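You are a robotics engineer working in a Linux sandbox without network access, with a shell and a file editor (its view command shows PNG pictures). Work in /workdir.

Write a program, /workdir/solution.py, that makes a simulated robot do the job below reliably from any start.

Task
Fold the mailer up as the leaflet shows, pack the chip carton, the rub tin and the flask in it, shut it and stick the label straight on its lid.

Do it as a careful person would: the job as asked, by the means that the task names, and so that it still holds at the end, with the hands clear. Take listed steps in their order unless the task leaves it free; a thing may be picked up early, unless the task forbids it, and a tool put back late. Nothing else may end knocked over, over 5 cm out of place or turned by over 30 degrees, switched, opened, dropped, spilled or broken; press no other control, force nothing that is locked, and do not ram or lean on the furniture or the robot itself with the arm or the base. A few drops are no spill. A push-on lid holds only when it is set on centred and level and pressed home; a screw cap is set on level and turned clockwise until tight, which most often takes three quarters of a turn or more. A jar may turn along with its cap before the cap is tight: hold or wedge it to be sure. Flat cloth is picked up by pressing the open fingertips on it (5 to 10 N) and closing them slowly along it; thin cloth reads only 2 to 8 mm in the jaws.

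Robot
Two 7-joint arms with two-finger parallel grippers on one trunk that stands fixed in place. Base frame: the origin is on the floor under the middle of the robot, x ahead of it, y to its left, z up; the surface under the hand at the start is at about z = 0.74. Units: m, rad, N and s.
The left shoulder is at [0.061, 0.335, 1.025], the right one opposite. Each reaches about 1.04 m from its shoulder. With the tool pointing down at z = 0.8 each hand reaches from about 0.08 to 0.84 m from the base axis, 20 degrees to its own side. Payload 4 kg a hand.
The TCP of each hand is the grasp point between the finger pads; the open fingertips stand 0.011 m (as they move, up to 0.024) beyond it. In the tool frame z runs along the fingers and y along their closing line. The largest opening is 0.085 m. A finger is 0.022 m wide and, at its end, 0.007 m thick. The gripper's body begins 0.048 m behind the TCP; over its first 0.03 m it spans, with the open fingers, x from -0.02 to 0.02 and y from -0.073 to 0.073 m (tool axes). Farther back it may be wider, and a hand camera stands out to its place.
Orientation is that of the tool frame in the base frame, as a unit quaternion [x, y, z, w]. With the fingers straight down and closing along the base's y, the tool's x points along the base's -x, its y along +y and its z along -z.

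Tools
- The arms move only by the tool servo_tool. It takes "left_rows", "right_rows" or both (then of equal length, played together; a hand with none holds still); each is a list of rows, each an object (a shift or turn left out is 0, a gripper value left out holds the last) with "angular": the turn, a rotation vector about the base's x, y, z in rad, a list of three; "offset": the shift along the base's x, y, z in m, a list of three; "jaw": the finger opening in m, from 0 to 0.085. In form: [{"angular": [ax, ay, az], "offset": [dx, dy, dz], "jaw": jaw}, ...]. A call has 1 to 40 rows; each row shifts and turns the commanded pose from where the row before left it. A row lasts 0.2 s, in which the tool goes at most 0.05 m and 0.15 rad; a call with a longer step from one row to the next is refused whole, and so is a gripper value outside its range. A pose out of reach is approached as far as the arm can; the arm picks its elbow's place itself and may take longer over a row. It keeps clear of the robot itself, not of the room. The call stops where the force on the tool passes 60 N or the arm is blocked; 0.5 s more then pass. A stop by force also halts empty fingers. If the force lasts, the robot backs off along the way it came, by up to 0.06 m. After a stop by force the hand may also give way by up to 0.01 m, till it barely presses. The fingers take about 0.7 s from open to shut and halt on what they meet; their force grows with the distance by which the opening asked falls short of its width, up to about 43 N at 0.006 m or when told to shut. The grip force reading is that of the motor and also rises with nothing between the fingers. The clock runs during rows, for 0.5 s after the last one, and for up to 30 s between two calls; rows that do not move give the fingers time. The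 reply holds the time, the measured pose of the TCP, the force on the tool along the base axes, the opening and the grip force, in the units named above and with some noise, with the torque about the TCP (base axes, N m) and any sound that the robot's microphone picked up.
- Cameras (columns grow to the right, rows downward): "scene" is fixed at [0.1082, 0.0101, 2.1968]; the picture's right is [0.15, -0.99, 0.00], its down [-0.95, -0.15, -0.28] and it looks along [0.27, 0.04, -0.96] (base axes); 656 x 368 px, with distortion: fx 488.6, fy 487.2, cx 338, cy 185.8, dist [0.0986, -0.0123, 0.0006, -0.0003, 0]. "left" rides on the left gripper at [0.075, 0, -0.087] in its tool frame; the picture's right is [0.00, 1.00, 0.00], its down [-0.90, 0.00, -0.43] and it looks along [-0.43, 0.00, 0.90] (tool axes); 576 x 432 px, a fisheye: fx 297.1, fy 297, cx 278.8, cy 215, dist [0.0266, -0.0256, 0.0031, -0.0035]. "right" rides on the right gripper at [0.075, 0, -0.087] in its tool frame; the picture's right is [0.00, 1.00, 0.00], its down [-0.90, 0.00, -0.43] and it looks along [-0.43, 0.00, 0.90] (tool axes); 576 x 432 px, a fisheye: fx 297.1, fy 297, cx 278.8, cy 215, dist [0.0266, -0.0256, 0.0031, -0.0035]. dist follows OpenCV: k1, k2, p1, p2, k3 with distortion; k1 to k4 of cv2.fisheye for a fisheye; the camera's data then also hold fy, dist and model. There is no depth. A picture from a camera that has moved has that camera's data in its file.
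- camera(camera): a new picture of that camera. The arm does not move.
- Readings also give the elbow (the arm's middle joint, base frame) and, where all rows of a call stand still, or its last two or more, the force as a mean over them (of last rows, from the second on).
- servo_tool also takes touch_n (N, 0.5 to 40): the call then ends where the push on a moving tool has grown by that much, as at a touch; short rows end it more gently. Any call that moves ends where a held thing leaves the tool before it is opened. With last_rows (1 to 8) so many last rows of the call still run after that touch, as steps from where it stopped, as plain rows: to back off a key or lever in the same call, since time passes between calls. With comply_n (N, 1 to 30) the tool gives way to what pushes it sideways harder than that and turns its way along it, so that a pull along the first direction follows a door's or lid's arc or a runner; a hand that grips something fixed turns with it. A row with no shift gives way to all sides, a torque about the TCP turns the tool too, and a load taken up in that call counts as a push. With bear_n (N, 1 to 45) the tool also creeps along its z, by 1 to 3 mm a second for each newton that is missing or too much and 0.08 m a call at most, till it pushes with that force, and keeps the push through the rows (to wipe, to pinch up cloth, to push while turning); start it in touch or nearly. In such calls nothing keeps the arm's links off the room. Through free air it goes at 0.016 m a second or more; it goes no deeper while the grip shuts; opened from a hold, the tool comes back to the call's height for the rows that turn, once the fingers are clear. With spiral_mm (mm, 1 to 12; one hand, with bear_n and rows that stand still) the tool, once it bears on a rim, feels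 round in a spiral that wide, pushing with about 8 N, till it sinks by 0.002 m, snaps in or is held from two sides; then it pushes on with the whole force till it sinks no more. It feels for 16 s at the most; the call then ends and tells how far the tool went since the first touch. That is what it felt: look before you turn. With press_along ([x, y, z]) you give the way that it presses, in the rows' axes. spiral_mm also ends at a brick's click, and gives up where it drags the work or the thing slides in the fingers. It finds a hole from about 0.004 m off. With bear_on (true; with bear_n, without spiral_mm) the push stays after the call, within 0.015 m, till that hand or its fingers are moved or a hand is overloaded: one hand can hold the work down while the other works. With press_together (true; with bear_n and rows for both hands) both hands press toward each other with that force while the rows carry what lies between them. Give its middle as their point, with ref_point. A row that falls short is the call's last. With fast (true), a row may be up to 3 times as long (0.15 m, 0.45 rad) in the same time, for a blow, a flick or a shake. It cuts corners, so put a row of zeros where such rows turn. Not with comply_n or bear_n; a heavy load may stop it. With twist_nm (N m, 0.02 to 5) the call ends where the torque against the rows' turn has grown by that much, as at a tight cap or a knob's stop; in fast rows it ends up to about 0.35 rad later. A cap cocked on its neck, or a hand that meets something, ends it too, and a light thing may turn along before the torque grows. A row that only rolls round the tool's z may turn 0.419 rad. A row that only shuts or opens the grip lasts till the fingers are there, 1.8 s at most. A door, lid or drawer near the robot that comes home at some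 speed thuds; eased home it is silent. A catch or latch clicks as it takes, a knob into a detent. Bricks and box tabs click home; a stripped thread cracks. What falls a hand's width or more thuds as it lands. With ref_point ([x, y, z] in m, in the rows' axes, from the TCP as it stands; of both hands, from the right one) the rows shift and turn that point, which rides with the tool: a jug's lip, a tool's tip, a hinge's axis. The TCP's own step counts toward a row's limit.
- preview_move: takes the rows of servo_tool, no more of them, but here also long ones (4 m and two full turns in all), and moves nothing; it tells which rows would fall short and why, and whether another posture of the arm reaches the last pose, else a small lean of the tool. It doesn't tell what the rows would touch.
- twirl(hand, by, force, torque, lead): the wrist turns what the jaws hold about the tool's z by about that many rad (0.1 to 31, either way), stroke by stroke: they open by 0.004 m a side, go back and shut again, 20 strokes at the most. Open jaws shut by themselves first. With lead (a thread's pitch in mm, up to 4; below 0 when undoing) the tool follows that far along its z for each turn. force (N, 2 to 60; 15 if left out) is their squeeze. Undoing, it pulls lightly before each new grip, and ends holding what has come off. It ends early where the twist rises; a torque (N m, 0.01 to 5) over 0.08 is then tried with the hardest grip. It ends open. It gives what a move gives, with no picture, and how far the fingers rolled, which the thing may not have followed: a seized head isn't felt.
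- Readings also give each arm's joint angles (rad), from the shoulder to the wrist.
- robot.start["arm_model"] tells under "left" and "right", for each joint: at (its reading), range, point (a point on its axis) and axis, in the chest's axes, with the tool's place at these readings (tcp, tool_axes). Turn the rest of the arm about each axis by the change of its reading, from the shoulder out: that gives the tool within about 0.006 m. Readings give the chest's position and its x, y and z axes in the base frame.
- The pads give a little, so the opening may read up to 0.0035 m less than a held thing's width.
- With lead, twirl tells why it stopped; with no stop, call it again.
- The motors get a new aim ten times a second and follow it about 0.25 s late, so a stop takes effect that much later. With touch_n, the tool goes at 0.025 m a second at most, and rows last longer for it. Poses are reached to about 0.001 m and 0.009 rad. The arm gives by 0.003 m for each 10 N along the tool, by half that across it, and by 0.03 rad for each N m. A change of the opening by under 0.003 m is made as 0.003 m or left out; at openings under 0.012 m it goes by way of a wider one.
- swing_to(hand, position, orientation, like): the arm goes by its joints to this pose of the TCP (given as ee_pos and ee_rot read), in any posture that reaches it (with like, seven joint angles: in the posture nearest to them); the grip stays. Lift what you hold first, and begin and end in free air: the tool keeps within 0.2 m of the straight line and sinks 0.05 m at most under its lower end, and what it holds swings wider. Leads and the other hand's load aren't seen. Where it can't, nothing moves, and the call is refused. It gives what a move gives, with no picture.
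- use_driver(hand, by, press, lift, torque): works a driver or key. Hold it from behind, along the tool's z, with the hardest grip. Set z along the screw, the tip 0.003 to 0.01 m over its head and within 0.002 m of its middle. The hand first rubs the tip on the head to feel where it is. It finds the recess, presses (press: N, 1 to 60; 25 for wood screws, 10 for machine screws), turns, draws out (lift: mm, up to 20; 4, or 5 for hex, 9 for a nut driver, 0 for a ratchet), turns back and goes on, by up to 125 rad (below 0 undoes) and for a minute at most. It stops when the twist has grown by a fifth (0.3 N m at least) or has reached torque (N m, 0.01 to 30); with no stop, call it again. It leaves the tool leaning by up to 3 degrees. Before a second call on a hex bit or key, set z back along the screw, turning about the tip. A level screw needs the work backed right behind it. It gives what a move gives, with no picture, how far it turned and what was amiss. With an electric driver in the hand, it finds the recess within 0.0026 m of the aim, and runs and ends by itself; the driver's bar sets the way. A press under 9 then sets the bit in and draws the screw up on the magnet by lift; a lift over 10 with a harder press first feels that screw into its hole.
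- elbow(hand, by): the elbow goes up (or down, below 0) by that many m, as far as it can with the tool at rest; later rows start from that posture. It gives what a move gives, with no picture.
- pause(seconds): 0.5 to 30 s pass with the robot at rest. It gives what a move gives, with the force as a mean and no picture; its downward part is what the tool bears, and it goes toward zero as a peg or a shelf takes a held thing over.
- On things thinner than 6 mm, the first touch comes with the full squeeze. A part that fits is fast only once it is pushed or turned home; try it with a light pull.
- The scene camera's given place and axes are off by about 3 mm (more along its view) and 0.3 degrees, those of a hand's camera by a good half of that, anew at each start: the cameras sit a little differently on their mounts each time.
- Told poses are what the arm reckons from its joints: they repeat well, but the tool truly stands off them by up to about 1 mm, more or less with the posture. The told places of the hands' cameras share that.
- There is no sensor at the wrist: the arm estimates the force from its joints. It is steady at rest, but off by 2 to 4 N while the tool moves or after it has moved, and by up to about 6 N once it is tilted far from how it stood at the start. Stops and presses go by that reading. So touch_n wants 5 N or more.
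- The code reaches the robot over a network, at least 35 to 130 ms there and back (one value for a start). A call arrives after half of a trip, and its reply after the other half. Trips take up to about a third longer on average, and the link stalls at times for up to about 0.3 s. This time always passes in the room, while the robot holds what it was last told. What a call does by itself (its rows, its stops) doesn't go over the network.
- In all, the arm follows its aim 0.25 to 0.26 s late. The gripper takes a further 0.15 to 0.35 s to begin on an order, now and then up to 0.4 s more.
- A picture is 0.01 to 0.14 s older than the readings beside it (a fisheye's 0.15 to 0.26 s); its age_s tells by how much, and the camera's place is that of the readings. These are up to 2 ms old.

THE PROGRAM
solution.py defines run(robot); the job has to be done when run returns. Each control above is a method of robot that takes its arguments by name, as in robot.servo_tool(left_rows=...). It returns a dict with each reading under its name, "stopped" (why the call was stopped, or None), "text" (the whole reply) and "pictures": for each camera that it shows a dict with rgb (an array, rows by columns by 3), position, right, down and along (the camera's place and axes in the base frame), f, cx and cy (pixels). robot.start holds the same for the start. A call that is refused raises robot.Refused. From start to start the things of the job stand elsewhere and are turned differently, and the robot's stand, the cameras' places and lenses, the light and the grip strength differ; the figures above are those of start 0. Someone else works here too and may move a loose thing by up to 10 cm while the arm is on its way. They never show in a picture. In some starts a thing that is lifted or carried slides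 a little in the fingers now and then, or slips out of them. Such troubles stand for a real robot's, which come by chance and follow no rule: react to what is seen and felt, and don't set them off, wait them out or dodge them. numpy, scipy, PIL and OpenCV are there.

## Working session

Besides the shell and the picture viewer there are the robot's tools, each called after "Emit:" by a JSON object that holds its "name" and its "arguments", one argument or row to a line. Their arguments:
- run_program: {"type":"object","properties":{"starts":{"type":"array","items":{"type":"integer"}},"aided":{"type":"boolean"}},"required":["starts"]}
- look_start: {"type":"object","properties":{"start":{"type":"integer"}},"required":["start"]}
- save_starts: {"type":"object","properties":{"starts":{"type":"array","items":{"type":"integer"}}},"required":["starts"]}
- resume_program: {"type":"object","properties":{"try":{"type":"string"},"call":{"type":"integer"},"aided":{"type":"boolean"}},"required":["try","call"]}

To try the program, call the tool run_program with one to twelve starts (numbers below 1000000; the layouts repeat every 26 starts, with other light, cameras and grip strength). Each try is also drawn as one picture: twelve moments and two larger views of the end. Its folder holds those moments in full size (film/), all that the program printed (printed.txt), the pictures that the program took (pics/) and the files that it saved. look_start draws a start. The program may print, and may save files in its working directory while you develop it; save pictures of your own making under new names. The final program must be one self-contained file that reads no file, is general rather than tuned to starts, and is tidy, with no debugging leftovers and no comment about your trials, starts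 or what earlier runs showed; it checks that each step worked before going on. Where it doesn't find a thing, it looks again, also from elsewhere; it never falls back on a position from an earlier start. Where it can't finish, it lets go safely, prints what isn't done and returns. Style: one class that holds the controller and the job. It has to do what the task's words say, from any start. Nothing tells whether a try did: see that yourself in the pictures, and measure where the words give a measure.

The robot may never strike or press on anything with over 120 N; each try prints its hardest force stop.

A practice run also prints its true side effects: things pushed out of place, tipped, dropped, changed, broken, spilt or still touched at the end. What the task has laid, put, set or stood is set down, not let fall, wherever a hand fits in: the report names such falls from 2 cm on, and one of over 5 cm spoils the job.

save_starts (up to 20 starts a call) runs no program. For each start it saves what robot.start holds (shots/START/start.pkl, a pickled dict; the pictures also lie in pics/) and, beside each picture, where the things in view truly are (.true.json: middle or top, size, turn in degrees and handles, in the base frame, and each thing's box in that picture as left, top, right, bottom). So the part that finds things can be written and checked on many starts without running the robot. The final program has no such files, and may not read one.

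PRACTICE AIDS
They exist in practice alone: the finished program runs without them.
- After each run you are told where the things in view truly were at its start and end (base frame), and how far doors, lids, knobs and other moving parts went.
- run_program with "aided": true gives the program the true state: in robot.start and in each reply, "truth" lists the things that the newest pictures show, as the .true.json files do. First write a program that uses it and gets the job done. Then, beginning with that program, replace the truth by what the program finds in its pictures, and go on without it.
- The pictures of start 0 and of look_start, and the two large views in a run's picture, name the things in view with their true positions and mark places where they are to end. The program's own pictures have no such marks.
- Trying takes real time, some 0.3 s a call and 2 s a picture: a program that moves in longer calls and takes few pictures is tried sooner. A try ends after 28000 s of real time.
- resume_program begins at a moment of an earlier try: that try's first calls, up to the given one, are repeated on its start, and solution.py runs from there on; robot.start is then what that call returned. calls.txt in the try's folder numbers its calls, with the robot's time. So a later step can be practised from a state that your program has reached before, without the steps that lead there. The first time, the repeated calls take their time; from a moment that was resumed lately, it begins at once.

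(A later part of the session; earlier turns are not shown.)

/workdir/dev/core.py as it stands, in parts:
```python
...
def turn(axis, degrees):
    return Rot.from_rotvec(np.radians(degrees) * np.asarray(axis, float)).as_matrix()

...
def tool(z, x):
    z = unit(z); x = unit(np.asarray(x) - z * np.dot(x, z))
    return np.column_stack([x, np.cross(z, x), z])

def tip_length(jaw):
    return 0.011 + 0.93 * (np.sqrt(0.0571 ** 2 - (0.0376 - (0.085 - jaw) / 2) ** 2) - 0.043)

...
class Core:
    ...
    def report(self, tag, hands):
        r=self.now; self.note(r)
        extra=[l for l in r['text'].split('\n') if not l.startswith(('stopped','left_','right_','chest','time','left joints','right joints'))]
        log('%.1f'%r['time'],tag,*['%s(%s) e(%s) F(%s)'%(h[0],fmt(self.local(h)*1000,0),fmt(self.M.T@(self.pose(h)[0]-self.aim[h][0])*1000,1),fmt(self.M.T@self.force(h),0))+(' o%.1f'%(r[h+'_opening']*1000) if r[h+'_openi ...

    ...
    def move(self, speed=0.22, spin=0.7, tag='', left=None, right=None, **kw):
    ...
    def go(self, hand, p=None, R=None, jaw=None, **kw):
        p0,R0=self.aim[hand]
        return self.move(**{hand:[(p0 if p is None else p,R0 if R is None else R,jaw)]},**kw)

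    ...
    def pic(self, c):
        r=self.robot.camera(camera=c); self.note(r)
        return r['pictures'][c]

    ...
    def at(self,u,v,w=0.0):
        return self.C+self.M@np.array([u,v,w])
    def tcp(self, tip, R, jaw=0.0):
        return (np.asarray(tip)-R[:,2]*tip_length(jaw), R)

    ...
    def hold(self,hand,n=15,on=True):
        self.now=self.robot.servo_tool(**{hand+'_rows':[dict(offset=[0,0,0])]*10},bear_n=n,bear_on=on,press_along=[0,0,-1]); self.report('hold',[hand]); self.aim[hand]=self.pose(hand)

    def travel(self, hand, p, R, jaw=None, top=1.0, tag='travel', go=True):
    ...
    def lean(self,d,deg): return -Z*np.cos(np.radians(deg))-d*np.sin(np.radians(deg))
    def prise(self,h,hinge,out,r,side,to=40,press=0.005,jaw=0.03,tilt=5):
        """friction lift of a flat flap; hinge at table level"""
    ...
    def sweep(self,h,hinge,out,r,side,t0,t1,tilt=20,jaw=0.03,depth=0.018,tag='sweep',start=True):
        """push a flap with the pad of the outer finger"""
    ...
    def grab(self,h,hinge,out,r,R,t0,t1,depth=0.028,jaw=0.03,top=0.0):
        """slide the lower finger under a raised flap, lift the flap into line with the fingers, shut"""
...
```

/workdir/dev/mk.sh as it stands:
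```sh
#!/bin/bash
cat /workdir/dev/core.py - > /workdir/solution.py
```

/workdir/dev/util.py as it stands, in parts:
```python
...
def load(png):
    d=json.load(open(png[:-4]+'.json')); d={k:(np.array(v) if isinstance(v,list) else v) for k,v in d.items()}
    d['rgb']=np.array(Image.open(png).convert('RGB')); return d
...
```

Emit:
{"name": "run_program", "arguments": {
  "starts": [17],
  "aided": true
}}

```text
start 17: the program ran to its end; ended at 47 s after 21 calls; force stops 0; side effects: wm box is still touched; picture: runs/018_start17/film.png
truly, at the start (base frame, m): mailer middle [0.435, 0.029, 0.741], turned -86.0 degrees; chip carton middle [0.531, 0.374, 0.748], turned 33.0 degrees; mailer inside top [0.439, 0.03, 0.743], turned -86.0 degrees; rub tin middle [0.609, 0.51, 0.748], turned 135.0 degrees; flask middle [0.698, 0.334, 0.748], turned 78.0 degrees; label middle [0.462, -0.363, 0.815], turned -58.0 degrees; mailer left inner wall middle [0.419, 0.24, 0.741], turned to 0.0 degrees (shut 90.0, open 0.0); mailer left wall top middle [0.421, 0.202, 0.741], turned to 0.0 degrees (shut 90.0, open 0.0); mailer left outer wall middle [0.424, 0.163, 0.741], turned to -0.0 degrees (shut 90.0, open 0.0); mailer left back ear middle [0.518, 0.158, 0.741], turned to 0.0 degrees (shut 90.0, open 0.0); mailer right outer wall middle [0.445, -0.104, 0.741], turned to -0.0 degrees (shut 90.0, open 0.0); mailer right wall top middle [0.448, -0.143, 0.741], turned to 0.0 degrees (shut 90.0, open 0.0); mailer right inner wall middle [0.451, -0.181, 0.741], turned to 0.0 degrees (shut 90.0, open 0.0); mailer right back ear middle [0.537, -0.085, 0.741], turned to 0.0 degrees (shut 90.0, open 0.0); mailer left front ear middle [0.333, 0.143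, 0.741], turned to -0.0 degrees (shut 90.0, open 0.0); mailer right front ear middle [0.351, -0.099, 0.741], turned to -0.0 degrees (shut 90.0, open 0.0)
truly, at the end (base frame, m): mailer middle [0.435, 0.035, 0.741], turned -86.0 degrees; chip carton middle [0.531, 0.374, 0.748], turned 33.0 degrees; mailer inside top [0.439, 0.035, 0.743], turned -86.0 degrees; rub tin middle [0.609, 0.51, 0.748], turned 135.0 degrees; flask middle [0.698, 0.334, 0.748], turned 78.0 degrees; label middle [0.462, -0.363, 0.815], turned -58.0 degrees; mailer left back ear middle [0.499, 0.159, 0.775], turned to 22.1 degrees (shut 90.0, open 0.0); mailer left wall top middle [0.424, 0.207, 0.742], turned to -0.1 degrees (shut 90.0, open 0.0); mailer left inner wall middle [0.421, 0.245, 0.742], turned to -0.0 degrees (shut 90.0, open 0.0); mailer back wall middle [0.515, 0.04, 0.77], turned to 52.7 degrees (shut 90.0, open 0.0); mailer front wall middle [0.341, 0.028, 0.742], turned to 0.0 degrees (shut 90.0, open 0.0); mailer left outer wall middle [0.426, 0.168, 0.742], turned to 0.5 degrees (shut 90.0, open 0.0); mailer right outer wall middle [0.444, -0.099, 0.742], turned to 0.3 degrees (shut 90.0, open 0.0); mailer left lid wing middle [0.564, 0.157, 0.844], turned to 0.0 degrees (shut 90.0, open 0.0); mailer right back ear middle [0.523, -0.081, 0.769], turned to 0.0 degrees (shut 90.0, open 0.0); mailer right front ear middle [0.35, -0.093, 0.742], turned to 0.3 degrees (shut 90.0, open 0.0)
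truly, parts that move: mailer left inner wall turns from 90 (shut) to 0 (open) degrees: 0 at the start, 0 to 0 on the way, -0 at the end; mailer left wall top turns from 90 (shut) to 0 (open) degrees: 0 at the start, -0.1 to 0 on the way, -0.1 at the end; mailer left outer wall turns from 90 (shut) to 0 (open) degrees: -0 at the start, -0 to 0.5 on the way, 0.5 at the end; mailer left back ear turns from 90 (shut) to 0 (open) degrees: 0 at the start, 0 to 65.8 on the way, 22.1 at the end; mailer right outer wall turns from 90 (shut) to 0 (open) degrees: -0 at the start, -0 to 0.4 on the way, 0.3 at the end; mailer right wall top turns from 90 (shut) to 0 (open) degrees: 0 at the start, 0 to 0 on the way, -0 at the end; mailer right inner wall turns from 90 (shut) to 0 (open) degrees: 0 at the start, 0 to 0 on the way, -0 at the end; mailer right back ear turns from 90 (shut) to 0 (open) degrees: 0 at the start, 0 to 0 on the way, 0 at the end
```

```bash
cd /workdir; cat $(ls -d runs/* | tail -1)/log.txt
```

```text
3.6 travel j7 0.89 r(12,-4,16) e(1.5,1.0,3.4) F(0,1,8) o86.4  | 
    q [1.555, 0.965, 0.902, 2.218, 0.782, -0.454, 1.225] sw-39
6.3 hold r(19,-1,9) e(8.7,3.4,-2.8) F(9,-2,29) o84.7  | 
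12.9 travel j7 -0.85 l(-138,90,8) e(0.9,-2.1,-1.3) F(0,0,-1) o30.0  |  M(-3,0,0) y0 t0
    q [0.047, 0.787, -0.353, 1.754, 0.288, 0.623, -0.602] sw15
14.3 touch l(-139,90,2) e(-0.0,-1.5,5.0) F(-0,-0,0) o30.0 TOUCH |  M(-3,0,0) y0 t0
z0 0.0012055657684935327
15.5 press l(-137,94,3) e(-7.3,1.8,-0.1) F(-12,-0,-1) o31.9  |  M(-3,1,0) y0 t0
18.9 prise l(-112,94,48) e(-3.9,1.6,5.0) F(-10,-0,9) o31.5  | lbe=57 M(-3,1,0) y-1 t0
21.5 off l(-135,92,37) e(0.8,-0.1,-0.5) F(-0,-0,-1) o30.0  | lbe=26 M(-3,1,0) y-1 t0
23.7 travel j7 -0.07 l(-143,88,54) e(0.5,0.1,0.7) F(-0,2,-1) o30.0  | lbe=26 M(-3,1,0) y-1 t0
    q [-0.311, 1.117, -0.642, 1.236, 0.007, 1.332, -0.082] sw33
26.3 grab l(-96,89,31) e(0.1,0.5,-0.3) F(-5,3,1) o30.4  | lbe=66 M(-3,1,0) y-1 t0
27.6 pinch l(-109,90,23) e(-1.1,1.7,-1.0) F(-3,4,1) o3.2  | lbe=60 M(-3,2,0) y-1 t0
30.6 stroke30 l(-114,76,31) e(-2.0,1.8,-2.0) F(-5,5,-4) o3.2  | bw=29 lbe=52 M(-4,1,0) y-1 t0
33.6 stroke60 l(-121,67,30) e(-1.5,2.1,-1.9) F(-5,5,-1) o3.2  | bw=59 lbe=25 M(-4,1,0) y-1 t0
36.6 stroke90 l(-123,61,29) e(-2.3,1.9,-1.5) F(-7,5,-1) o3.2  | bw=89 lbe=1 M(-4,1,1) y-1 t0
38.4 stroke105 l(-124,54,28) e(-2.7,2.1,-1.7) F(-6,6,-1) o3.2  | bw=104 M(-5,1,1) y0 t0
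40.3 stroke120 l(-124,46,25) e(-3.3,1.7,-1.6) F(-8,5,0) o3.2  | bw=119 M(-5,0,1) y0 t0
43.2 back l(-124,59,28) e(-2.9,1.3,-1.9) F(-9,1,1) o3.2  | bw=92 M(-5,0,0) y0 t0
45.4 open l(-125,59,29) e(-3.1,1.0,-1.6) F(-1,3,3) o30.0  | bw=60 lbe=23 M(-5,0,0) y0 t0
46.4 up l(-165,56,54) e(1.2,-0.6,-0.5) F(-1,4,3) o30.0  | bw=53 lbe=22 M(-6,0,0) y0 t0
46.4 end l(-165,56,54) e(1.2,-0.6,-0.5) F(-1,4,3) o30.0  | bw=53 lbe=22 M(-6,0,0) y0 t0
```

```bash
cd /workdir; dev/mk.sh <<'E'
def run(robot):
    c=Core(robot)
    U,V=c.U,c.V
    c.travel('right',*c.tcp(c.at(0.04,0.02,0.012),tool(-Z,-V),0.085),0.085,top=0.9)
    c.hold('right',30)
    h='left'
    def pause(s):
        c.now=robot.pause(seconds=s); c.report('pause',[h])
    def series(hinge,out,r,side,angles,tilt):
        c.prise(h,hinge,out,r,side,to=40)
        t=10; first=True
        for a,wait in angles:
            c.sweep(h,hinge,out,r,side,t,a,tilt=tilt,start=first,tag='to%d'%a); first=False
            if wait: pause(wait)
            t=max(12,a-65)
            c.sweep(h,hinge,out,r,side,a,t,tilt=tilt,start=False,tag='  rest')
        pause(10)
        c.go(h,c.aim[h][0]+0.02*out+0.03*Z)
    series(c.at(-0.095,0.092,0),-U,0.054,V,[(60,0),(60,0),(60,10),(80,0),(100,0),(120,0),(120,5),(135,0)],15)
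    series(c.at(-0.07,-0.059,0),-V,0.0703,-U,[(60,0),(80,0),(100,0),(120,0),(120,5),(135,0)],12)
E
```

```text
(no output)
```

Emit:
{"name": "run_program", "arguments": {
  "starts": [17],
  "aided": true
}}

```text
start 17: the program ran to its end; ended at 169 s after 47 calls; force stops 0; side effects: wm box is still touched; picture: runs/019_start17/film.png
truly, at the start (base frame, m): mailer middle [0.435, 0.029, 0.741], turned -86.0 degrees; chip carton middle [0.531, 0.374, 0.748], turned 33.0 degrees; mailer inside top [0.439, 0.03, 0.743], turned -86.0 degrees; rub tin middle [0.609, 0.51, 0.748], turned 135.0 degrees; flask middle [0.698, 0.334, 0.748], turned 78.0 degrees; label middle [0.462, -0.363, 0.815], turned -58.0 degrees; mailer left inner wall middle [0.419, 0.24, 0.741], turned to 0.0 degrees (shut 90.0, open 0.0); mailer left wall top middle [0.421, 0.202, 0.741], turned to 0.0 degrees (shut 90.0, open 0.0); mailer left outer wall middle [0.424, 0.163, 0.741], turned to -0.0 degrees (shut 90.0, open 0.0); mailer left back ear middle [0.518, 0.158, 0.741], turned to 0.0 degrees (shut 90.0, open 0.0); mailer right outer wall middle [0.445, -0.104, 0.741], turned to -0.0 degrees (shut 90.0, open 0.0); mailer right wall top middle [0.448, -0.143, 0.741], turned to 0.0 degrees (shut 90.0, open 0.0); mailer right inner wall middle [0.451, -0.181, 0.741], turned to 0.0 degrees (shut 90.0, open 0.0); mailer right back ear middle [0.537, -0.085, 0.741], turned to 0.0 degrees (shut 90.0, open 0.0); mailer left front ear middle [0.333, 0.143, 0.741], turned to -0.0 degrees (shut 90.0, open 0.0); mailer right front ear middle [0.351, -0.099, 0.741], turned to -0.0 degrees (shut 90.0, open 0.0)
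truly, at the end (base frame, m): mailer middle [0.438, 0.031, 0.741], turned -86.0 degrees; chip carton middle [0.531, 0.374, 0.748], turned 33.0 degrees; mailer inside top [0.442, 0.031, 0.743], turned -86.0 degrees; rub tin middle [0.609, 0.51, 0.748], turned 135.0 degrees; flask middle [0.698, 0.334, 0.748], turned 78.0 degrees; label middle [0.462, -0.363, 0.815], turned -58.0 degrees; mailer back wall middle [0.532, 0.038, 0.741], turned to 0.0 degrees (shut 90.0, open 0.0); mailer right outer wall middle [0.447, -0.103, 0.742], turned to 0.0 degrees (shut 90.0, open 0.0); mailer right back ear middle [0.539, -0.083, 0.742], turned to 0.0 degrees (shut 90.0, open 0.0); mailer left front ear middle [0.336, 0.145, 0.742], turned to 0.0 degrees (shut 90.0, open 0.0); mailer front wall middle [0.344, 0.024, 0.742], turned to 0.0 degrees (shut 90.0, open 0.0); mailer right wall top middle [0.45, -0.142, 0.742], turned to -0.0 degrees (shut 90.0, open 0.0); mailer right front ear middle [0.353, -0.097, 0.742], turned to 0.1 degrees (shut 90.0, open 0.0); mailer left outer wall middle [0.428, 0.164, 0.741], turned to 0.0 degrees (shut 90.0, open 0.0); mailer left back ear middle [0.523, 0.139, 0.767], turned to 74.7 degrees (shut 90.0, open 0.0); mailer lid middle [0.625, 0.044, 0.742], turned to -0.0 degrees (shut 90.0, open 0.0)
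truly, parts that move: mailer left inner wall turns from 90 (shut) to 0 (open) degrees: 0 at the start, 0 to 0 on the way, -0 at the end; mailer left wall top turns from 90 (shut) to 0 (open) degrees: 0 at the start, 0 to 0 on the way, -0 at the end; mailer left outer wall turns from 90 (shut) to 0 (open) degrees: -0 at the start, -0 to -0 on the way, 0 at the end; mailer left back ear turns from 90 (shut) to 0 (open) degrees: 0 at the start, 0 to 137.8 on the way, 74.7 at the end; mailer right outer wall turns from 90 (shut) to 0 (open) degrees: -0 at the start, -0 to -0 on the way, 0 at the end; mailer right wall top turns from 90 (shut) to 0 (open) degrees: 0 at the start, 0 to 0 on the way, -0 at the end; mailer right inner wall turns from 90 (shut) to 0 (open) degrees: 0 at the start, 0 to 0 on the way, -0 at the end; mailer right back ear turns from 90 (shut) to 0 (open) degrees: 0 at the start, 0 to 0 on the way, 0 at the end
```

```bash
cd /workdir; cat $(ls -d runs/* | tail -1)/log.txt
```

```text
2.8 travel j7 2.08 r(39,19,12) e(-0.8,-0.6,-0.1) F(-1,-1,-0) o85.1  | 
    q [0.471, 0.855, -0.337, 1.607, 0.372, 0.744, 2.234] sw15
5.4 hold r(39,20,2) e(-0.7,0.2,-10.2) F(4,-8,30) o85.7  | 
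12.0 travel j7 -0.85 l(-139,91,9) e(0.5,-1.5,-0.6) F(0,-0,-0) o30.0  | 
    q [0.049, 0.785, -0.347, 1.751, 0.283, 0.627, -0.592] sw15
13.3 touch l(-139,90,3) e(0.3,-2.0,5.2) F(-0,1,-0) o30.0 TOUCH | 
z0 0.0014055657684936217
14.6 press l(-136,93,2) e(-6.5,0.5,-0.4) F(-10,0,0) o31.5  | 
17.2 prise l(-123,93,36) e(-5.5,1.3,1.9) F(-10,1,4) o31.5  | lbe=38
19.6 off l(-143,92,21) e(0.1,-0.2,-0.2) F(0,0,-1) o30.0  | lbe=16
23.0 to60 l(-103,92,34) e(0.6,0.1,-0.1) F(-1,2,-1) o30.0  | lbe=62
25.6   rest l(-132,92,10) e(0.2,0.2,-0.6) F(1,2,1) o30.0  | lbe=28
28.2 to60 l(-104,92,34) e(0.4,-0.0,-0.5) F(-2,0,-0) o30.4  | lbe=62
30.9   rest l(-132,92,10) e(0.3,0.3,-0.7) F(1,1,2) o30.0  | lbe=28
33.5 to60 l(-104,92,34) e(-0.3,-0.1,-0.3) F(-3,1,-1) o30.4  | lbe=61
44.1 pause l(-105,92,34) e(-0.5,0.1,-0.5) F(-3,2,-1) o30.4  | lbe=61
46.7   rest l(-132,92,9) e(0.1,0.1,-0.9) F(1,2,1) o30.0  | lbe=28
49.9 to80 l(-88,92,40) e(0.2,-0.0,-0.5) F(-4,3,-1) o30.4  | lbe=83
53.0   rest l(-131,92,11) e(-0.3,0.1,-0.6) F(1,1,1) o30.0  | lbe=31
57.0 to100 l(-76,92,41) e(-0.0,-0.3,-0.5) F(-3,2,1) o30.4  | lbe=102
60.0   rest l(-121,92,17) e(-0.2,-0.1,-0.4) F(0,1,0) o30.0  | lbe=51
63.8 to120 l(-64,91,36) e(0.2,-0.5,-0.9) F(-3,-0,2) o30.4  | lbe=123
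66.8   rest l(-108,91,30) e(0.0,-1.0,-1.1) F(2,0,1) o30.0  | lbe=62
69.8 to120 l(-64,91,37) e(-0.3,-1.0,-0.1) F(-2,0,-0) o30.4  | lbe=122
75.4 pause l(-64,91,37) e(-0.6,-0.8,0.1) F(-2,1,-0) o30.4  | lbe=121
78.5   rest l(-108,91,30) e(-0.1,-0.7,-1.0) F(1,-0,0) o30.0  | lbe=70
82.1 to135 l(-56,90,31) e(-0.0,-1.5,-0.7) F(-2,1,1) o30.4  | lbe=138
85.1   rest l(-96,91,37) e(-0.0,-1.0,-0.8) F(1,1,0) o30.0  | lbe=75
95.7 pause l(-95,91,37) e(0.2,-0.9,-0.8) F(1,1,0) o30.0  | lbe=75
96.7  l(-115,91,68) e(0.2,-1.4,-0.5) F(0,2,-1) o30.0  | lbe=75
105.4 travel j7 2.98 l(-69,-121,9) e(0.7,-2.1,-0.6) F(1,1,-0) o30.0  | lbe=75
    q [0.052, 1.079, -1.274, 2.22, 1.395, 1.115, 2.471] sw59
106.7 touch l(-69,-121,2) e(0.9,-2.2,4.4) F(1,1,0) o30.0 TOUCH | lbe=75
z0 0.0006055657684935987
108.0 press l(-70,-112,2) e(0.3,-2.5,0.1) F(-1,-7,0) o30.8  | lbe=75 M(-1,2,0) y0 t0
111.3 prise l(-69,-94,44) e(0.6,0.1,-0.3) F(0,-2,-2) o30.0  | lbe=75 M(-2,2,0) y0 t0
113.7 off l(-69,-124,24) e(0.7,-0.8,-0.6) F(-2,2,-2) o30.0  | lbe=75 M(-2,2,0) y0 t0
116.9 to60 l(-70,-78,46) e(-0.0,-0.8,-0.8) F(1,-1,-2) o30.0  | lbe=75 M(-2,2,0) y0 t0
119.5   rest l(-69,-113,9) e(0.8,-0.8,-1.1) F(0,1,1) o30.0  | lbe=75 M(-2,2,0) y0 t0
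122.8 to80 l(-70,-56,55) e(0.4,-0.6,-0.6) F(1,-1,-1) o30.0  | lbe=75 M(-2,2,0) y0 t0
125.8   rest l(-69,-111,11) e(0.7,-0.8,-0.8) F(-0,2,1) o30.0  | lbe=75 M(-2,2,0) y0 t0
129.7 to100 l(-70,-38,56) e(0.2,-1.2,-0.8) F(-0,-1,0) o30.0  | lbe=75 M(-2,2,0) y0 t0
132.8   rest l(-69,-101,26) e(0.6,-1.6,-0.3) F(1,1,1) o30.0  | lbe=75 M(-2,2,0) y0 t0
136.6 to120 l(-70,-20,50) e(0.2,-0.9,-0.8) F(1,-2,0) o30.0  | lbe=75 M(-2,2,0) y0 t0
139.6   rest l(-70,-83,43) e(0.1,-0.8,-0.3) F(1,3,1) o30.0  | lbe=75 M(-2,2,0) y0 t0
142.7 to120 l(-69,-20,50) e(1.0,-0.7,-0.7) F(-0,-0,-1) o30.0  | lbe=75 M(-2,2,0) y0 t0
148.3 pause l(-69,-20,50) e(1.1,-0.9,-0.6) F(-0,-0,-0) o30.0  | lbe=75 M(-2,2,0) y0 t0
151.3   rest l(-70,-83,43) e(0.5,-1.0,-0.7) F(1,2,1) o30.0  | lbe=75 M(-2,2,0) y0 t0
154.9 to135 l(-70,-9,42) e(-0.1,-0.5,-0.5) F(0,-2,0) o30.0  | lbe=75 M(-2,2,0) y0 t0
157.9   rest l(-69,-67,52) e(0.6,-1.3,-0.2) F(1,3,0) o30.0  | lbe=75 M(-2,2,0) y0 t0
168.6 pause l(-69,-67,52) e(0.7,-1.0,-0.1) F(1,3,0) o30.0  | lbe=75 M(-2,3,0) y0 t0
169.4  l(-69,-87,82) e(0.8,-0.9,-0.2) F(-1,2,-2) o30.0  | lbe=75 M(-2,3,0) y0 t0
```

```bash
cd /workdir; dev/mk.sh <<'E'
def run(robot):
    c=Core(robot)
    U,V=c.U,c.V
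    c.travel('right',*c.tcp(c.at(0.05,-0.03,0.012),tool(-Z,-V),0.085),0.085,top=0.9)
    c.hold('right',30)
    h='left'
    def pause(s):
        c.now=robot.pause(seconds=s); c.report('pause',[h])
    def series(hinge,out,r,side,angles,tilt):
        c.prise(h,hinge,out,r,side,to=40)
        t=10; first=True
        for a,wait in angles:
            c.sweep(h,hinge,out,r,side,t,a,tilt=tilt,start=first,tag='to%d'%a,jaw=0.04); first=False
            if wait: pause(wait)
            t=0.5*a-10
            c.sweep(h,hinge,out,r,side,a,t,tilt=tilt,start=False,tag='  rest %d'%t,jaw=0.04)
        pause(30)
        c.go(h,c.aim[h][0]+0.02*out+0.03*Z)
    series(c.at(-0.095,0.092,0),-U,0.054,V,[(60,0),(60,20),(90,0),(90,0),(90,0),(90,0),(90,5),(90,30),(90,30),(120,0),(120,30),(150,0),(165,0)],15)
E
```

```text
(no output)
```

Emit:
{"name": "run_program", "arguments": {
  "starts": [17],
  "aided": true
}}

```text
start 17: the program ran to its end; ended at 250 s after 40 calls; force stops 0; side effects: wm box is still touched; picture: runs/020_start17/film.png
truly, at the start (base frame, m): mailer middle [0.435, 0.029, 0.741], turned -86.0 degrees; chip carton middle [0.531, 0.374, 0.748], turned 33.0 degrees; mailer inside top [0.439, 0.03, 0.743], turned -86.0 degrees; rub tin middle [0.609, 0.51, 0.748], turned 135.0 degrees; flask middle [0.698, 0.334, 0.748], turned 78.0 degrees; label middle [0.462, -0.363, 0.815], turned -58.0 degrees; mailer left inner wall middle [0.419, 0.24, 0.741], turned to 0.0 degrees (shut 90.0, open 0.0); mailer left wall top middle [0.421, 0.202, 0.741], turned to 0.0 degrees (shut 90.0, open 0.0); mailer left outer wall middle [0.424, 0.163, 0.741], turned to -0.0 degrees (shut 90.0, open 0.0); mailer left back ear middle [0.518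, 0.158, 0.741], turned to 0.0 degrees (shut 90.0, open 0.0); mailer right outer wall middle [0.445, -0.104, 0.741], turned to -0.0 degrees (shut 90.0, open 0.0); mailer right wall top middle [0.448, -0.143, 0.741], turned to 0.0 degrees (shut 90.0, open 0.0); mailer right inner wall middle [0.451, -0.181, 0.741], turned to 0.0 degrees (shut 90.0, open 0.0); mailer right back ear middle [0.537, -0.085, 0.741], turned to 0.0 degrees (shut 90.0, open 0.0); mailer left front ear middle [0.333, 0.143, 0.741], turned to -0.0 degrees (shut 90.0, open 0.0); mailer right front ear middle [0.351, -0.099, 0.741], turned to -0.0 degrees (shut 90.0, open 0.0)
truly, at the end (base frame, m): mailer middle [0.437, 0.029, 0.741], turned -86.0 degrees; chip carton middle [0.531, 0.374, 0.748], turned 33.0 degrees; mailer inside top [0.441, 0.03, 0.743], turned -86.0 degrees; rub tin middle [0.609, 0.51, 0.748], turned 135.0 degrees; flask middle [0.698, 0.334, 0.748], turned 78.0 degrees; label middle [0.462, -0.363, 0.815], turned -58.0 degrees; mailer left back ear middle [0.523, 0.132, 0.768], turned to 87.9 degrees (shut 90.0, open 0.0); mailer front wall middle [0.343, 0.023, 0.742], turned to 0.1 degrees (shut 90.0, open 0.0); mailer right outer wall middle [0.447, -0.104, 0.742], turned to 0.1 degrees (shut 90.0, open 0.0); mailer right front ear middle [0.353, -0.098, 0.742], turned to 0.0 degrees (shut 90.0, open 0.0); mailer left outer wall middle [0.428, 0.163, 0.742], turned to 0.0 degrees (shut 90.0, open 0.0); mailer right wall top middle [0.45, -0.143, 0.742], turned to -0.0 degrees (shut 90.0, open 0.0); mailer left lid wing middle [0.616, 0.156, 0.742], turned to -0.0 degrees (shut 90.0, open 0.0); mailer back wall middle [0.532, 0.036, 0.742], turned to -0.0 degrees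 (shut 90.0, open 0.0); mailer left wall top middle [0.425, 0.202, 0.742], turned to -0.0 degrees (shut 90.0, open 0.0); mailer right back ear middle [0.539, -0.085, 0.742], turned to 0.0 degrees (shut 90.0, open 0.0)
truly, parts that move: mailer left inner wall turns from 90 (shut) to 0 (open) degrees: 0 at the start, 0 to 0 on the way, -0 at the end; mailer left wall top turns from 90 (shut) to 0 (open) degrees: 0 at the start, 0 to 0 on the way, -0 at the end; mailer left outer wall turns from 90 (shut) to 0 (open) degrees: -0 at the start, -0 to -0 on the way, 0 at the end; mailer left back ear turns from 90 (shut) to 0 (open) degrees: 0 at the start, 0 to 166.1 on the way, 87.9 at the end; mailer right outer wall turns from 90 (shut) to 0 (open) degrees: -0 at the start, -0 to 0.1 on the way, 0.1 at the end; mailer right wall top turns from 90 (shut) to 0 (open) degrees: 0 at the start, 0 to 0 on the way, -0 at the end; mailer right inner wall turns from 90 (shut) to 0 (open) degrees: 0 at the start, 0 to 0 on the way, -0 at the end; mailer right back ear turns from 90 (shut) to 0 (open) degrees: 0 at the start, 0 to 0 on the way, 0 at the end
```

```bash
cd /workdir; cat $(ls -d runs/* | tail -1)/log.txt
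```

```text
2.9 travel j7 1.97 r(50,-31,12) e(0.0,-1.2,-0.3) F(-1,-0,-0) o85.1  | 
    q [0.506, 0.789, -0.33, 1.78, 0.393, 0.642, 2.145] sw14
5.6 hold r(47,-30,1) e(-2.5,-0.2,-11.2) F(-0,-6,30) o86.4  | 
12.2 travel j7 -0.85 l(-138,90,8) e(0.7,-1.7,-1.1) F(-0,1,-0) o30.0  | 
    q [0.045, 0.789, -0.351, 1.747, 0.279, 0.63, -0.592] sw15
13.5 touch l(-138,90,2) e(0.6,-2.3,5.1) F(0,1,-0) o30.0 TOUCH | 
z0 0.0013055657684935217
14.8 press l(-135,94,3) e(-5.7,1.9,0.2) F(-9,1,1) o31.5  | 
17.4 prise l(-123,95,36) e(-5.2,2.5,1.6) F(-8,2,2) o31.2  | lbe=37
19.9 off l(-143,92,20) e(0.2,0.3,-0.4) F(0,0,-1) o30.0  | lbe=16
23.3 to60 l(-99,92,35) e(-0.1,0.4,-0.1) F(-2,0,-2) o40.5  | lbe=60
25.6   rest 20 l(-125,93,13) e(-0.2,0.8,-0.6) F(2,1,1) o40.1  | lbe=28
27.8 to60 l(-100,93,35) e(-0.4,0.6,0.0) F(-2,1,-2) o40.5  | lbe=60
48.4 pause l(-100,93,35) e(-0.5,0.5,-0.2) F(-2,1,-1) o40.5  | lbe=60
50.6   rest 20 l(-124,92,13) e(-0.0,0.2,-0.6) F(0,1,1) o40.1  | lbe=34
53.8 to90 l(-78,93,42) e(-0.8,0.8,-0.2) F(-2,0,0) o40.5  | lbe=89
56.6   rest 35 l(-116,92,19) e(0.1,0.4,-0.2) F(1,2,1) o40.1  | lbe=44
59.5 to90 l(-77,93,43) e(-0.0,0.5,-0.0) F(-2,2,-1) o40.5  | lbe=91
62.3   rest 35 l(-117,93,19) e(-0.5,0.7,-0.4) F(1,1,1) o40.1  | lbe=47
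65.1 to90 l(-78,92,42) e(-0.6,0.4,-0.2) F(-2,2,-1) o40.5  | lbe=90
67.9   rest 35 l(-116,93,19) e(-0.3,0.4,-0.2) F(2,0,-0) o40.1  | lbe=48
70.8 to90 l(-77,92,43) e(-0.1,0.3,-0.1) F(-2,2,-1) o40.5  | lbe=90
73.6   rest 35 l(-116,93,19) e(0.2,0.7,-0.1) F(1,2,1) o40.1  | lbe=49
76.4 to90 l(-77,92,43) e(-0.0,0.3,-0.0) F(-3,-0,-0) o40.5  | lbe=91
82.0 pause l(-77,92,43) e(-0.2,0.3,-0.0) F(-3,-0,0) o40.5  | lbe=90
84.8   rest 35 l(-116,93,19) e(-0.3,0.6,-0.3) F(0,0,0) o40.1  | lbe=52
87.6 to90 l(-77,93,43) e(-0.2,0.5,-0.1) F(-4,1,-1) o40.5  | lbe=90
118.3 pause l(-78,92,42) e(-0.3,0.3,-0.2) F(-4,1,-2) o40.5  | lbe=90 M(0,2,0) y0 t0
121.1   rest 35 l(-116,93,19) e(-0.1,0.6,-0.3) F(1,0,1) o40.1  | lbe=52 M(0,2,0) y0 t0
123.9 to90 l(-77,93,43) e(-0.2,0.5,-0.1) F(-3,2,-1) o40.5  | lbe=90 M(0,2,0) y0 t0
154.5 pause l(-78,92,43) e(-0.3,0.4,-0.0) F(-3,2,-0) o40.5  | lbe=90 M(0,2,0) y0 t0
157.3   rest 35 l(-117,92,19) e(-0.6,0.5,0.1) F(1,1,0) o40.1  | lbe=52 M(0,2,0) y0 t0
161.2 to120 l(-59,92,39) e(-0.2,-0.0,-0.1) F(-3,1,1) o40.5  | lbe=120 M(0,2,0) y0 t0
164.4   rest 50 l(-107,92,29) e(-0.3,0.3,-0.4) F(1,1,-0) o40.1  | lbe=61 M(0,2,0) y0 t0
167.6 to120 l(-59,93,38) e(-0.3,0.6,-0.3) F(-3,1,0) o40.5  | lbe=120 M(0,2,0) y0 t0
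198.2 pause l(-59,92,39) e(-0.5,0.4,0.1) F(-3,1,1) o40.5  | lbe=120 M(0,2,0) y0 t0
201.4   rest 50 l(-107,92,29) e(-0.1,0.4,-0.5) F(1,1,1) o40.1  | lbe=70 M(0,2,0) y0 t0
205.6 to150 l(-44,92,27) e(-0.2,-0.1,-0.4) F(-2,0,2) o40.5  | lbe=151 M(0,2,0) y0 t0
209.5   rest 65 l(-95,92,37) e(0.0,0.2,-0.7) F(1,-0,1) o40.1  | lbe=79 M(0,2,0) y0 t0
213.7 to165 l(-31,94,20) e(0.0,1.6,-0.1) F(-1,1,1) o40.1  | lbe=166 M(0,2,0) y0 t0
217.7   rest 72 l(-88,93,40) e(0.3,0.9,-0.1) F(2,2,-1) o40.1  | lbe=88 M(0,2,0) y0 t0
248.3 pause l(-88,93,40) e(0.4,1.1,-0.1) F(2,2,-1) o40.1  | lbe=88 M(0,2,0) y0 t0
249.9  l(-108,93,70) e(0.4,1.1,-0.7) F(0,1,-1) o40.1  | lbe=88 M(0,2,0) y0 t0
```

```bash
cd /workdir; cat >> dev/core.py <<'E'
    def pause(self,s,h='left'):
        self.now=self.robot.pause(seconds=s); self.report('pause',[h])
    def shove(self,h,hinge,out,r,side,t0,t1,tilt=10,depth=0.02,tag='shove',start=True,speed=0.08,top=0):
        """push a flap with the back of the shut fingers"""
        def P(th):
            ph=np.radians(np.interp(th,[90,130],[tilt,0])); upf=Z*np.cos(ph)+out*np.sin(ph); y=out*np.cos(ph)-Z*np.sin(ph)
            R=tool(-upf,side)
            t=np.radians(th); e=out*np.cos(t)+Z*np.sin(t); n=out*np.sin(t)-Z*np.cos(t)
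            d=min(depth,max(0.0,(r*np.sin(t)-0.004)*0.7)) if th<90 else depth
            c=hinge+0.0015*Z+0.0015*n+r*e
            if t+ph<np.pi/2: tip=c-d*upf+0.012*y
            else:
                a=c-d*e+0.007*y; b=c-d*e+0.012*y-0.005*upf
                tip=a if a@n>b@n else b
            return (tip+upf*tip_length(0),R,0.0)
        path=[P(th) for th in np.linspace(t0,t1,int(abs(t1-t0)/6)+2)]
        if start:
            a=path[0]; self.travel(h,a[0]+out*0.01+Z*0.04,a[1],0.0,top=top); path=[(a[0]+out*0.01,)+a[1:]]+path
        self.move(**{h:path},speed=speed,tag=tag)
E
dev/mk.sh <<'E'
def run(robot):
    c=Core(robot)
    U,V=c.U,c.V
    c.travel('right',*c.tcp(c.at(0.02,0.0,0.012),tool(-Z,-V),0.085),0.085,top=0.9)
    c.hold('right',30)
    h='left'; hinge=c.at(-0.095,0.092,0)
    c.prise(h,hinge,-U,0.054,V,to=48)
    g=np.radians(28)
    def ear(th,ep): return turn(U,th)@turn(V,ep)
    R0=tool(U*np.cos(g)-V*np.sin(g),V)
    c.grab(h,c.at(-0.095,0.088,0),-U,0.054,ear(0,55)@R0,16,55)
    c.go('right',c.aim['right'][0]+0.04*Z)
    R=tool(c.lean(U,15),U)
    c.travel('right',*c.tcp(c.at(0.195,0.0,0.012),R,0.085),0.085,top=0.8)
    c.hold('right',40)
    H=c.at(-0.095,0.059,0.0015); rel=ear(0,55).T@(c.aim[h][0]-H)
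    def G(th,ep): return (H+ear(th,ep)@rel,ear(th,ep)@R0)
    def ep(th): return np.interp(th,[0,20,85,200],[55,55,0,0])
    c.move(left=[G(t,ep(t)) for t in np.arange(5,121,5)],speed=0.08,spin=0.6,tag='stroke')
    c.pause(3)
    c.move(left=[G(t,0) for t in np.arange(115,64,-5)],speed=0.06,spin=0.6,tag='back')
    c.go(h,jaw=0.03,tag='open')
    c.go(h,c.aim[h][0]-c.aim[h][1][:,2]*0.07,tag='up')
    hinge=c.at(-0.12,0.059,0)
    c.shove(h,hinge,V,0.167,-U,50,100,top=0.98)
    for a,b in ((100,130),(130,150),(150,164)): c.shove(h,hinge,V,0.167,-U,a,b,start=False,tag='to%d'%b)
    c.pic('scene');c.pause(5)
    c.shove(h,hinge,V,0.167,-U,164,70,start=False,tag='back')
    c.go(h,c.aim[h][0]+0.06*Z,tag='up')
    c.pic('left'); c.pic('scene'); c.report('end',['left'])
E
```

```text
(no output)
```

Emit:
{"name": "run_program", "arguments": {
  "starts": [17],
  "aided": true
}}

```text
start 17: the program ran to its end; ended at 83 s after 29 calls; force stops 0; side effects: wm box right inner is still touched; picture: runs/021_start17/film.png
truly, at the start (base frame, m): mailer middle [0.435, 0.029, 0.741], turned -86.0 degrees; chip carton middle [0.531, 0.374, 0.748], turned 33.0 degrees; mailer inside top [0.439, 0.03, 0.743], turned -86.0 degrees; rub tin middle [0.609, 0.51, 0.748], turned 135.0 degrees; flask middle [0.698, 0.334, 0.748], turned 78.0 degrees; label middle [0.462, -0.363, 0.815], turned -58.0 degrees; mailer left inner wall middle [0.419, 0.24, 0.741], turned to 0.0 degrees (shut 90.0, open 0.0); mailer left wall top middle [0.421, 0.202, 0.741], turned to 0.0 degrees (shut 90.0, open 0.0); mailer left outer wall middle [0.424, 0.163, 0.741], turned to -0.0 degrees (shut 90.0, open 0.0); mailer left back ear middle [0.518, 0.158, 0.741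], turned to 0.0 degrees (shut 90.0, open 0.0); mailer right outer wall middle [0.445, -0.104, 0.741], turned to -0.0 degrees (shut 90.0, open 0.0); mailer right wall top middle [0.448, -0.143, 0.741], turned to 0.0 degrees (shut 90.0, open 0.0); mailer right inner wall middle [0.451, -0.181, 0.741], turned to 0.0 degrees (shut 90.0, open 0.0); mailer right back ear middle [0.537, -0.085, 0.741], turned to 0.0 degrees (shut 90.0, open 0.0); mailer left front ear middle [0.333, 0.143, 0.741], turned to -0.0 degrees (shut 90.0, open 0.0); mailer right front ear middle [0.351, -0.099, 0.741], turned to -0.0 degrees (shut 90.0, open 0.0)
truly, at the end (base frame, m): mailer middle [0.437, 0.029, 0.742], turned -85.0 degrees; chip carton middle [0.531, 0.374, 0.748], turned 33.0 degrees; rub tin middle [0.609, 0.51, 0.748], turned 135.0 degrees; flask middle [0.698, 0.334, 0.748], turned 78.0 degrees; label middle [0.462, -0.363, 0.815], turned -58.0 degrees; mailer right inner wall middle [0.454, -0.182, 0.741], turned to 1.1 degrees (shut 90.0, open 0.0); mailer right wall top middle [0.451, -0.144, 0.741], turned to -0.9 degrees (shut 90.0, open 0.0); mailer right outer wall middle [0.448, -0.105, 0.742], turned to -0.1 degrees (shut 90.0, open 0.0); mailer right back ear middle [0.509, -0.087, 0.776], turned to -1.1 degrees (shut 90.0, open 0.0); mailer right front ear middle [0.354, -0.1, 0.742], turned to 0.9 degrees (shut 90.0, open 0.0); mailer left lid wing middle [0.477, 0.146, 0.867], turned to 1.5 degrees (shut 90.0, open 0.0); mailer right lid wing middle [0.496, -0.08, 0.867], turned to 0.1 degrees (shut 90.0, open 0.0); mailer tuck flap middle [0.463, 0.031, 0.953], turned to -0.5 degrees (shut 90.0, open 0.0); mailer lid middle [0.487, 0.033, 0.867], turned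 to 21.8 degrees (shut 90.0, open 0.0); label feeder middle [0.492, -0.344, 0.777], turned -58.0 degrees; mailer left back ear middle [0.489, 0.155, 0.776], turned to 1.8 degrees (shut 90.0, open 0.0)
truly, parts that move: mailer left inner wall turns from 90 (shut) to 0 (open) degrees: 0 at the start, 0 to 0 on the way, -0 at the end; mailer left wall top turns from 90 (shut) to 0 (open) degrees: 0 at the start, 0 to 1.1 on the way, 1.1 at the end; mailer left outer wall turns from 90 (shut) to 0 (open) degrees: -0 at the start, -3.3 to 0.5 on the way, 0.2 at the end; mailer left back ear turns from 90 (shut) to 0 (open) degrees: 0 at the start, -10 to 55.3 on the way, 1.8 at the end; mailer right outer wall turns from 90 (shut) to 0 (open) degrees: -0 at the start, -1.8 to 0.7 on the way, -0.1 at the end; mailer right wall top turns from 90 (shut) to 0 (open) degrees: 0 at the start, -1 to 0.1 on the way, -0.9 at the end; mailer right inner wall turns from 90 (shut) to 0 (open) degrees: 0 at the start, 0 to 1.3 on the way, 1.1 at the end; mailer right back ear turns from 90 (shut) to 0 (open) degrees: 0 at the start, -8.3 to 0.3 on the way, -1.1 at the end
```

```bash
cd /workdir; cat $(ls -d runs/* | tail -1)/log.txt
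```

```text
2.8 travel j7 2.02 r(19,-1,12) e(-0.9,-1.2,-0.5) F(-1,-1,-0) o85.1  | 
    q [0.532, 0.85, -0.333, 1.623, 0.379, 0.735, 2.166] sw15
5.4 hold r(19,0,2) e(-0.9,0.1,-10.3) F(5,-7,31) o86.1  | 
12.0 travel j7 -0.85 l(-139,90,8) e(0.4,-2.3,-1.1) F(0,0,0) o30.0  | 
    q [0.047, 0.785, -0.351, 1.756, 0.284, 0.621, -0.595] sw15
13.3 touch l(-138,90,3) e(0.6,-1.9,5.2) F(0,0,0) o30.0 TOUCH | 
z0 0.0014055657684936217
14.6 press l(-135,93,2) e(-5.8,1.3,-0.5) F(-9,1,0) o31.5  | 
17.6 prise l(-118,93,41) e(-5.0,1.1,2.1) F(-10,1,5) o31.5  | lbe=46
20.1 off l(-140,92,29) e(0.7,0.0,-0.2) F(1,0,-1) o30.0  | lbe=20
22.3 travel j7 0.02 l(-145,88,51) e(0.1,-0.1,-0.0) F(-1,2,-0) o30.0  | lbe=20
    q [-0.365, 1.155, -0.681, 1.243, -0.007, 1.321, -0.016] sw36
24.9 grab l(-99,89,30) e(-0.6,0.5,-0.6) F(-4,2,0) o30.4  | lbe=55
26.2 pinch l(-110,89,22) e(0.3,0.9,-0.4) F(-1,3,2) o2.9  | lbe=55
27.1  r(20,-0,26) e(0.6,-0.4,-15.9) F(-1,-0,0) o85.1  | lbe=55 M(1,2,1) y0 t0
35.0 travel j7 -2.26 r(194,1,5) e(-0.7,1.0,-7.6) F(0,-4,21) o86.1  | lbe=55 M(1,2,1) y0 t0
    q [0.586, 0.777, 0.55, 2.018, -1.077, 0.73, -0.745] sw-20
37.6 hold r(194,1,4) e(-0.8,1.2,-8.0) F(1,-7,39) o86.1  | lbe=55 M(1,2,1) y0 t0
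43.0 stroke l(-120,45,26) e(0.6,0.4,-0.3) F(2,6,4) o3.2  | riw=1 row=-2 M(1,2,1) y1 t0
46.6 pause l(-120,45,26) e(0.6,0.3,-0.3) F(2,6,4) o3.2  | riw=1 row=-2 M(1,2,1) y1 t0
49.5 back l(-121,71,28) e(0.1,0.1,-0.2) F(-2,3,4) o3.2  |  M(0,1,1) y1 t0
50.7 open l(-121,72,28) e(0.4,0.2,-0.4) F(-2,4,3) o30.0  | lbe=10 M(0,1,1) y1 t0
52.5 up l(-182,85,57) e(1.4,0.1,-1.1) F(-2,2,4) o30.0  | lbe=10 M(0,1,1) y1 t0
60.9 travel j7 -2.14 l(-120,186,146) e(0.3,0.3,-0.5) F(1,0,-1)  | lbe=10 riw=1 M(0,1,1) y1 t0
    q [0.164, 0.906, -0.255, 0.918, 0.134, 1.494, -1.998] sw14
65.1 shove l(-120,46,139) e(-0.2,0.1,-0.6) F(2,3,-2)  | lbe=10 llw=2 l=2 riw=1 M(0,2,1) y1 t0
67.1 to130 l(-120,-22,110) e(0.1,0.5,-0.5) F(1,3,-1)  | lbe=6 llw=4 low=-3 l=5 riw=1 M(0,2,2) y1 t1
68.7 to150 l(-120,-59,76) e(0.2,1.7,0.2) F(-0,3,1)  | lbe=-2 llw=11 l=5 rbe=-3 riw=1 M(0,2,1) y1 t0
70.2 to164 l(-120,-75,44) e(-0.0,-0.0,0.3) F(1,3,2)  | lbe=-7 llw=10 lwt=1 l=5 rbe=-7 riw=1 M(0,2,1) y1 t0
75.9 pause l(-120,-74,44) e(-0.1,0.4,0.1) F(-0,1,1)  | lbe=-10 llw=10 lwt=1 l=5 rbe=-8 riw=1 M(0,2,1) y1 t0
81.2 back l(-121,126,136) e(-0.9,0.5,0.0) F(2,1,-1)  | lbe=2 llw=2 lwt=1 l=22 rbe=-1 riw=1 M(0,2,1) y1 t0
82.3 up l(-121,126,196) e(-0.7,0.4,-0.1) F(-0,0,-1)  | lbe=2 llw=2 lwt=1 l=22 rbe=-1 riw=1 M(0,2,1) y1 t0
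82.3 end l(-121,126,196) e(-0.7,0.4,-0.1) F(-0,0,-1)  | lbe=2 llw=2 lwt=1 l=22 rbe=-1 riw=1 M(0,2,1) y1 t0
```

```bash
cd /workdir; ls runs/021_start17/pics; python3 -c "
from PIL import Image; import numpy as np,glob,json
fs=sorted(glob.glob('runs/021_start17/pics/*_scene.png'))[1:]
Image.fromarray(np.hstack([np.array(Image.open(f).convert('RGB').crop((230,60,430,280)).resize((600,660),Image.BICUBIC)) for f in fs])).save('pics/a.png')
d=json.load(open('shots/17/pics/000_scene.true.json'))
print([t for t in d['things'] if 'ear' in t['name']][0])
"
```

```text
000_left.json
000_left.png
000_right.json
000_right.png
000_scene.json
000_scene.png
033_scene.json
033_scene.png
039_left.json
039_left.png
040_scene.json
040_scene.png
{'name': 'mailer left back ear', 'centre': [0.518, 0.158, 0.741], 'handles': [[0.513, 0.178, 0.741]], 'moves': 'turns', 'axis': [1.0, 0.08, 0.0], 'pivot': [0.522, 0.131, 0.741], 'now': 0.0, 'shut_open': [90.0, 0.0], 'box': [325, 146, 341, 159]}
```

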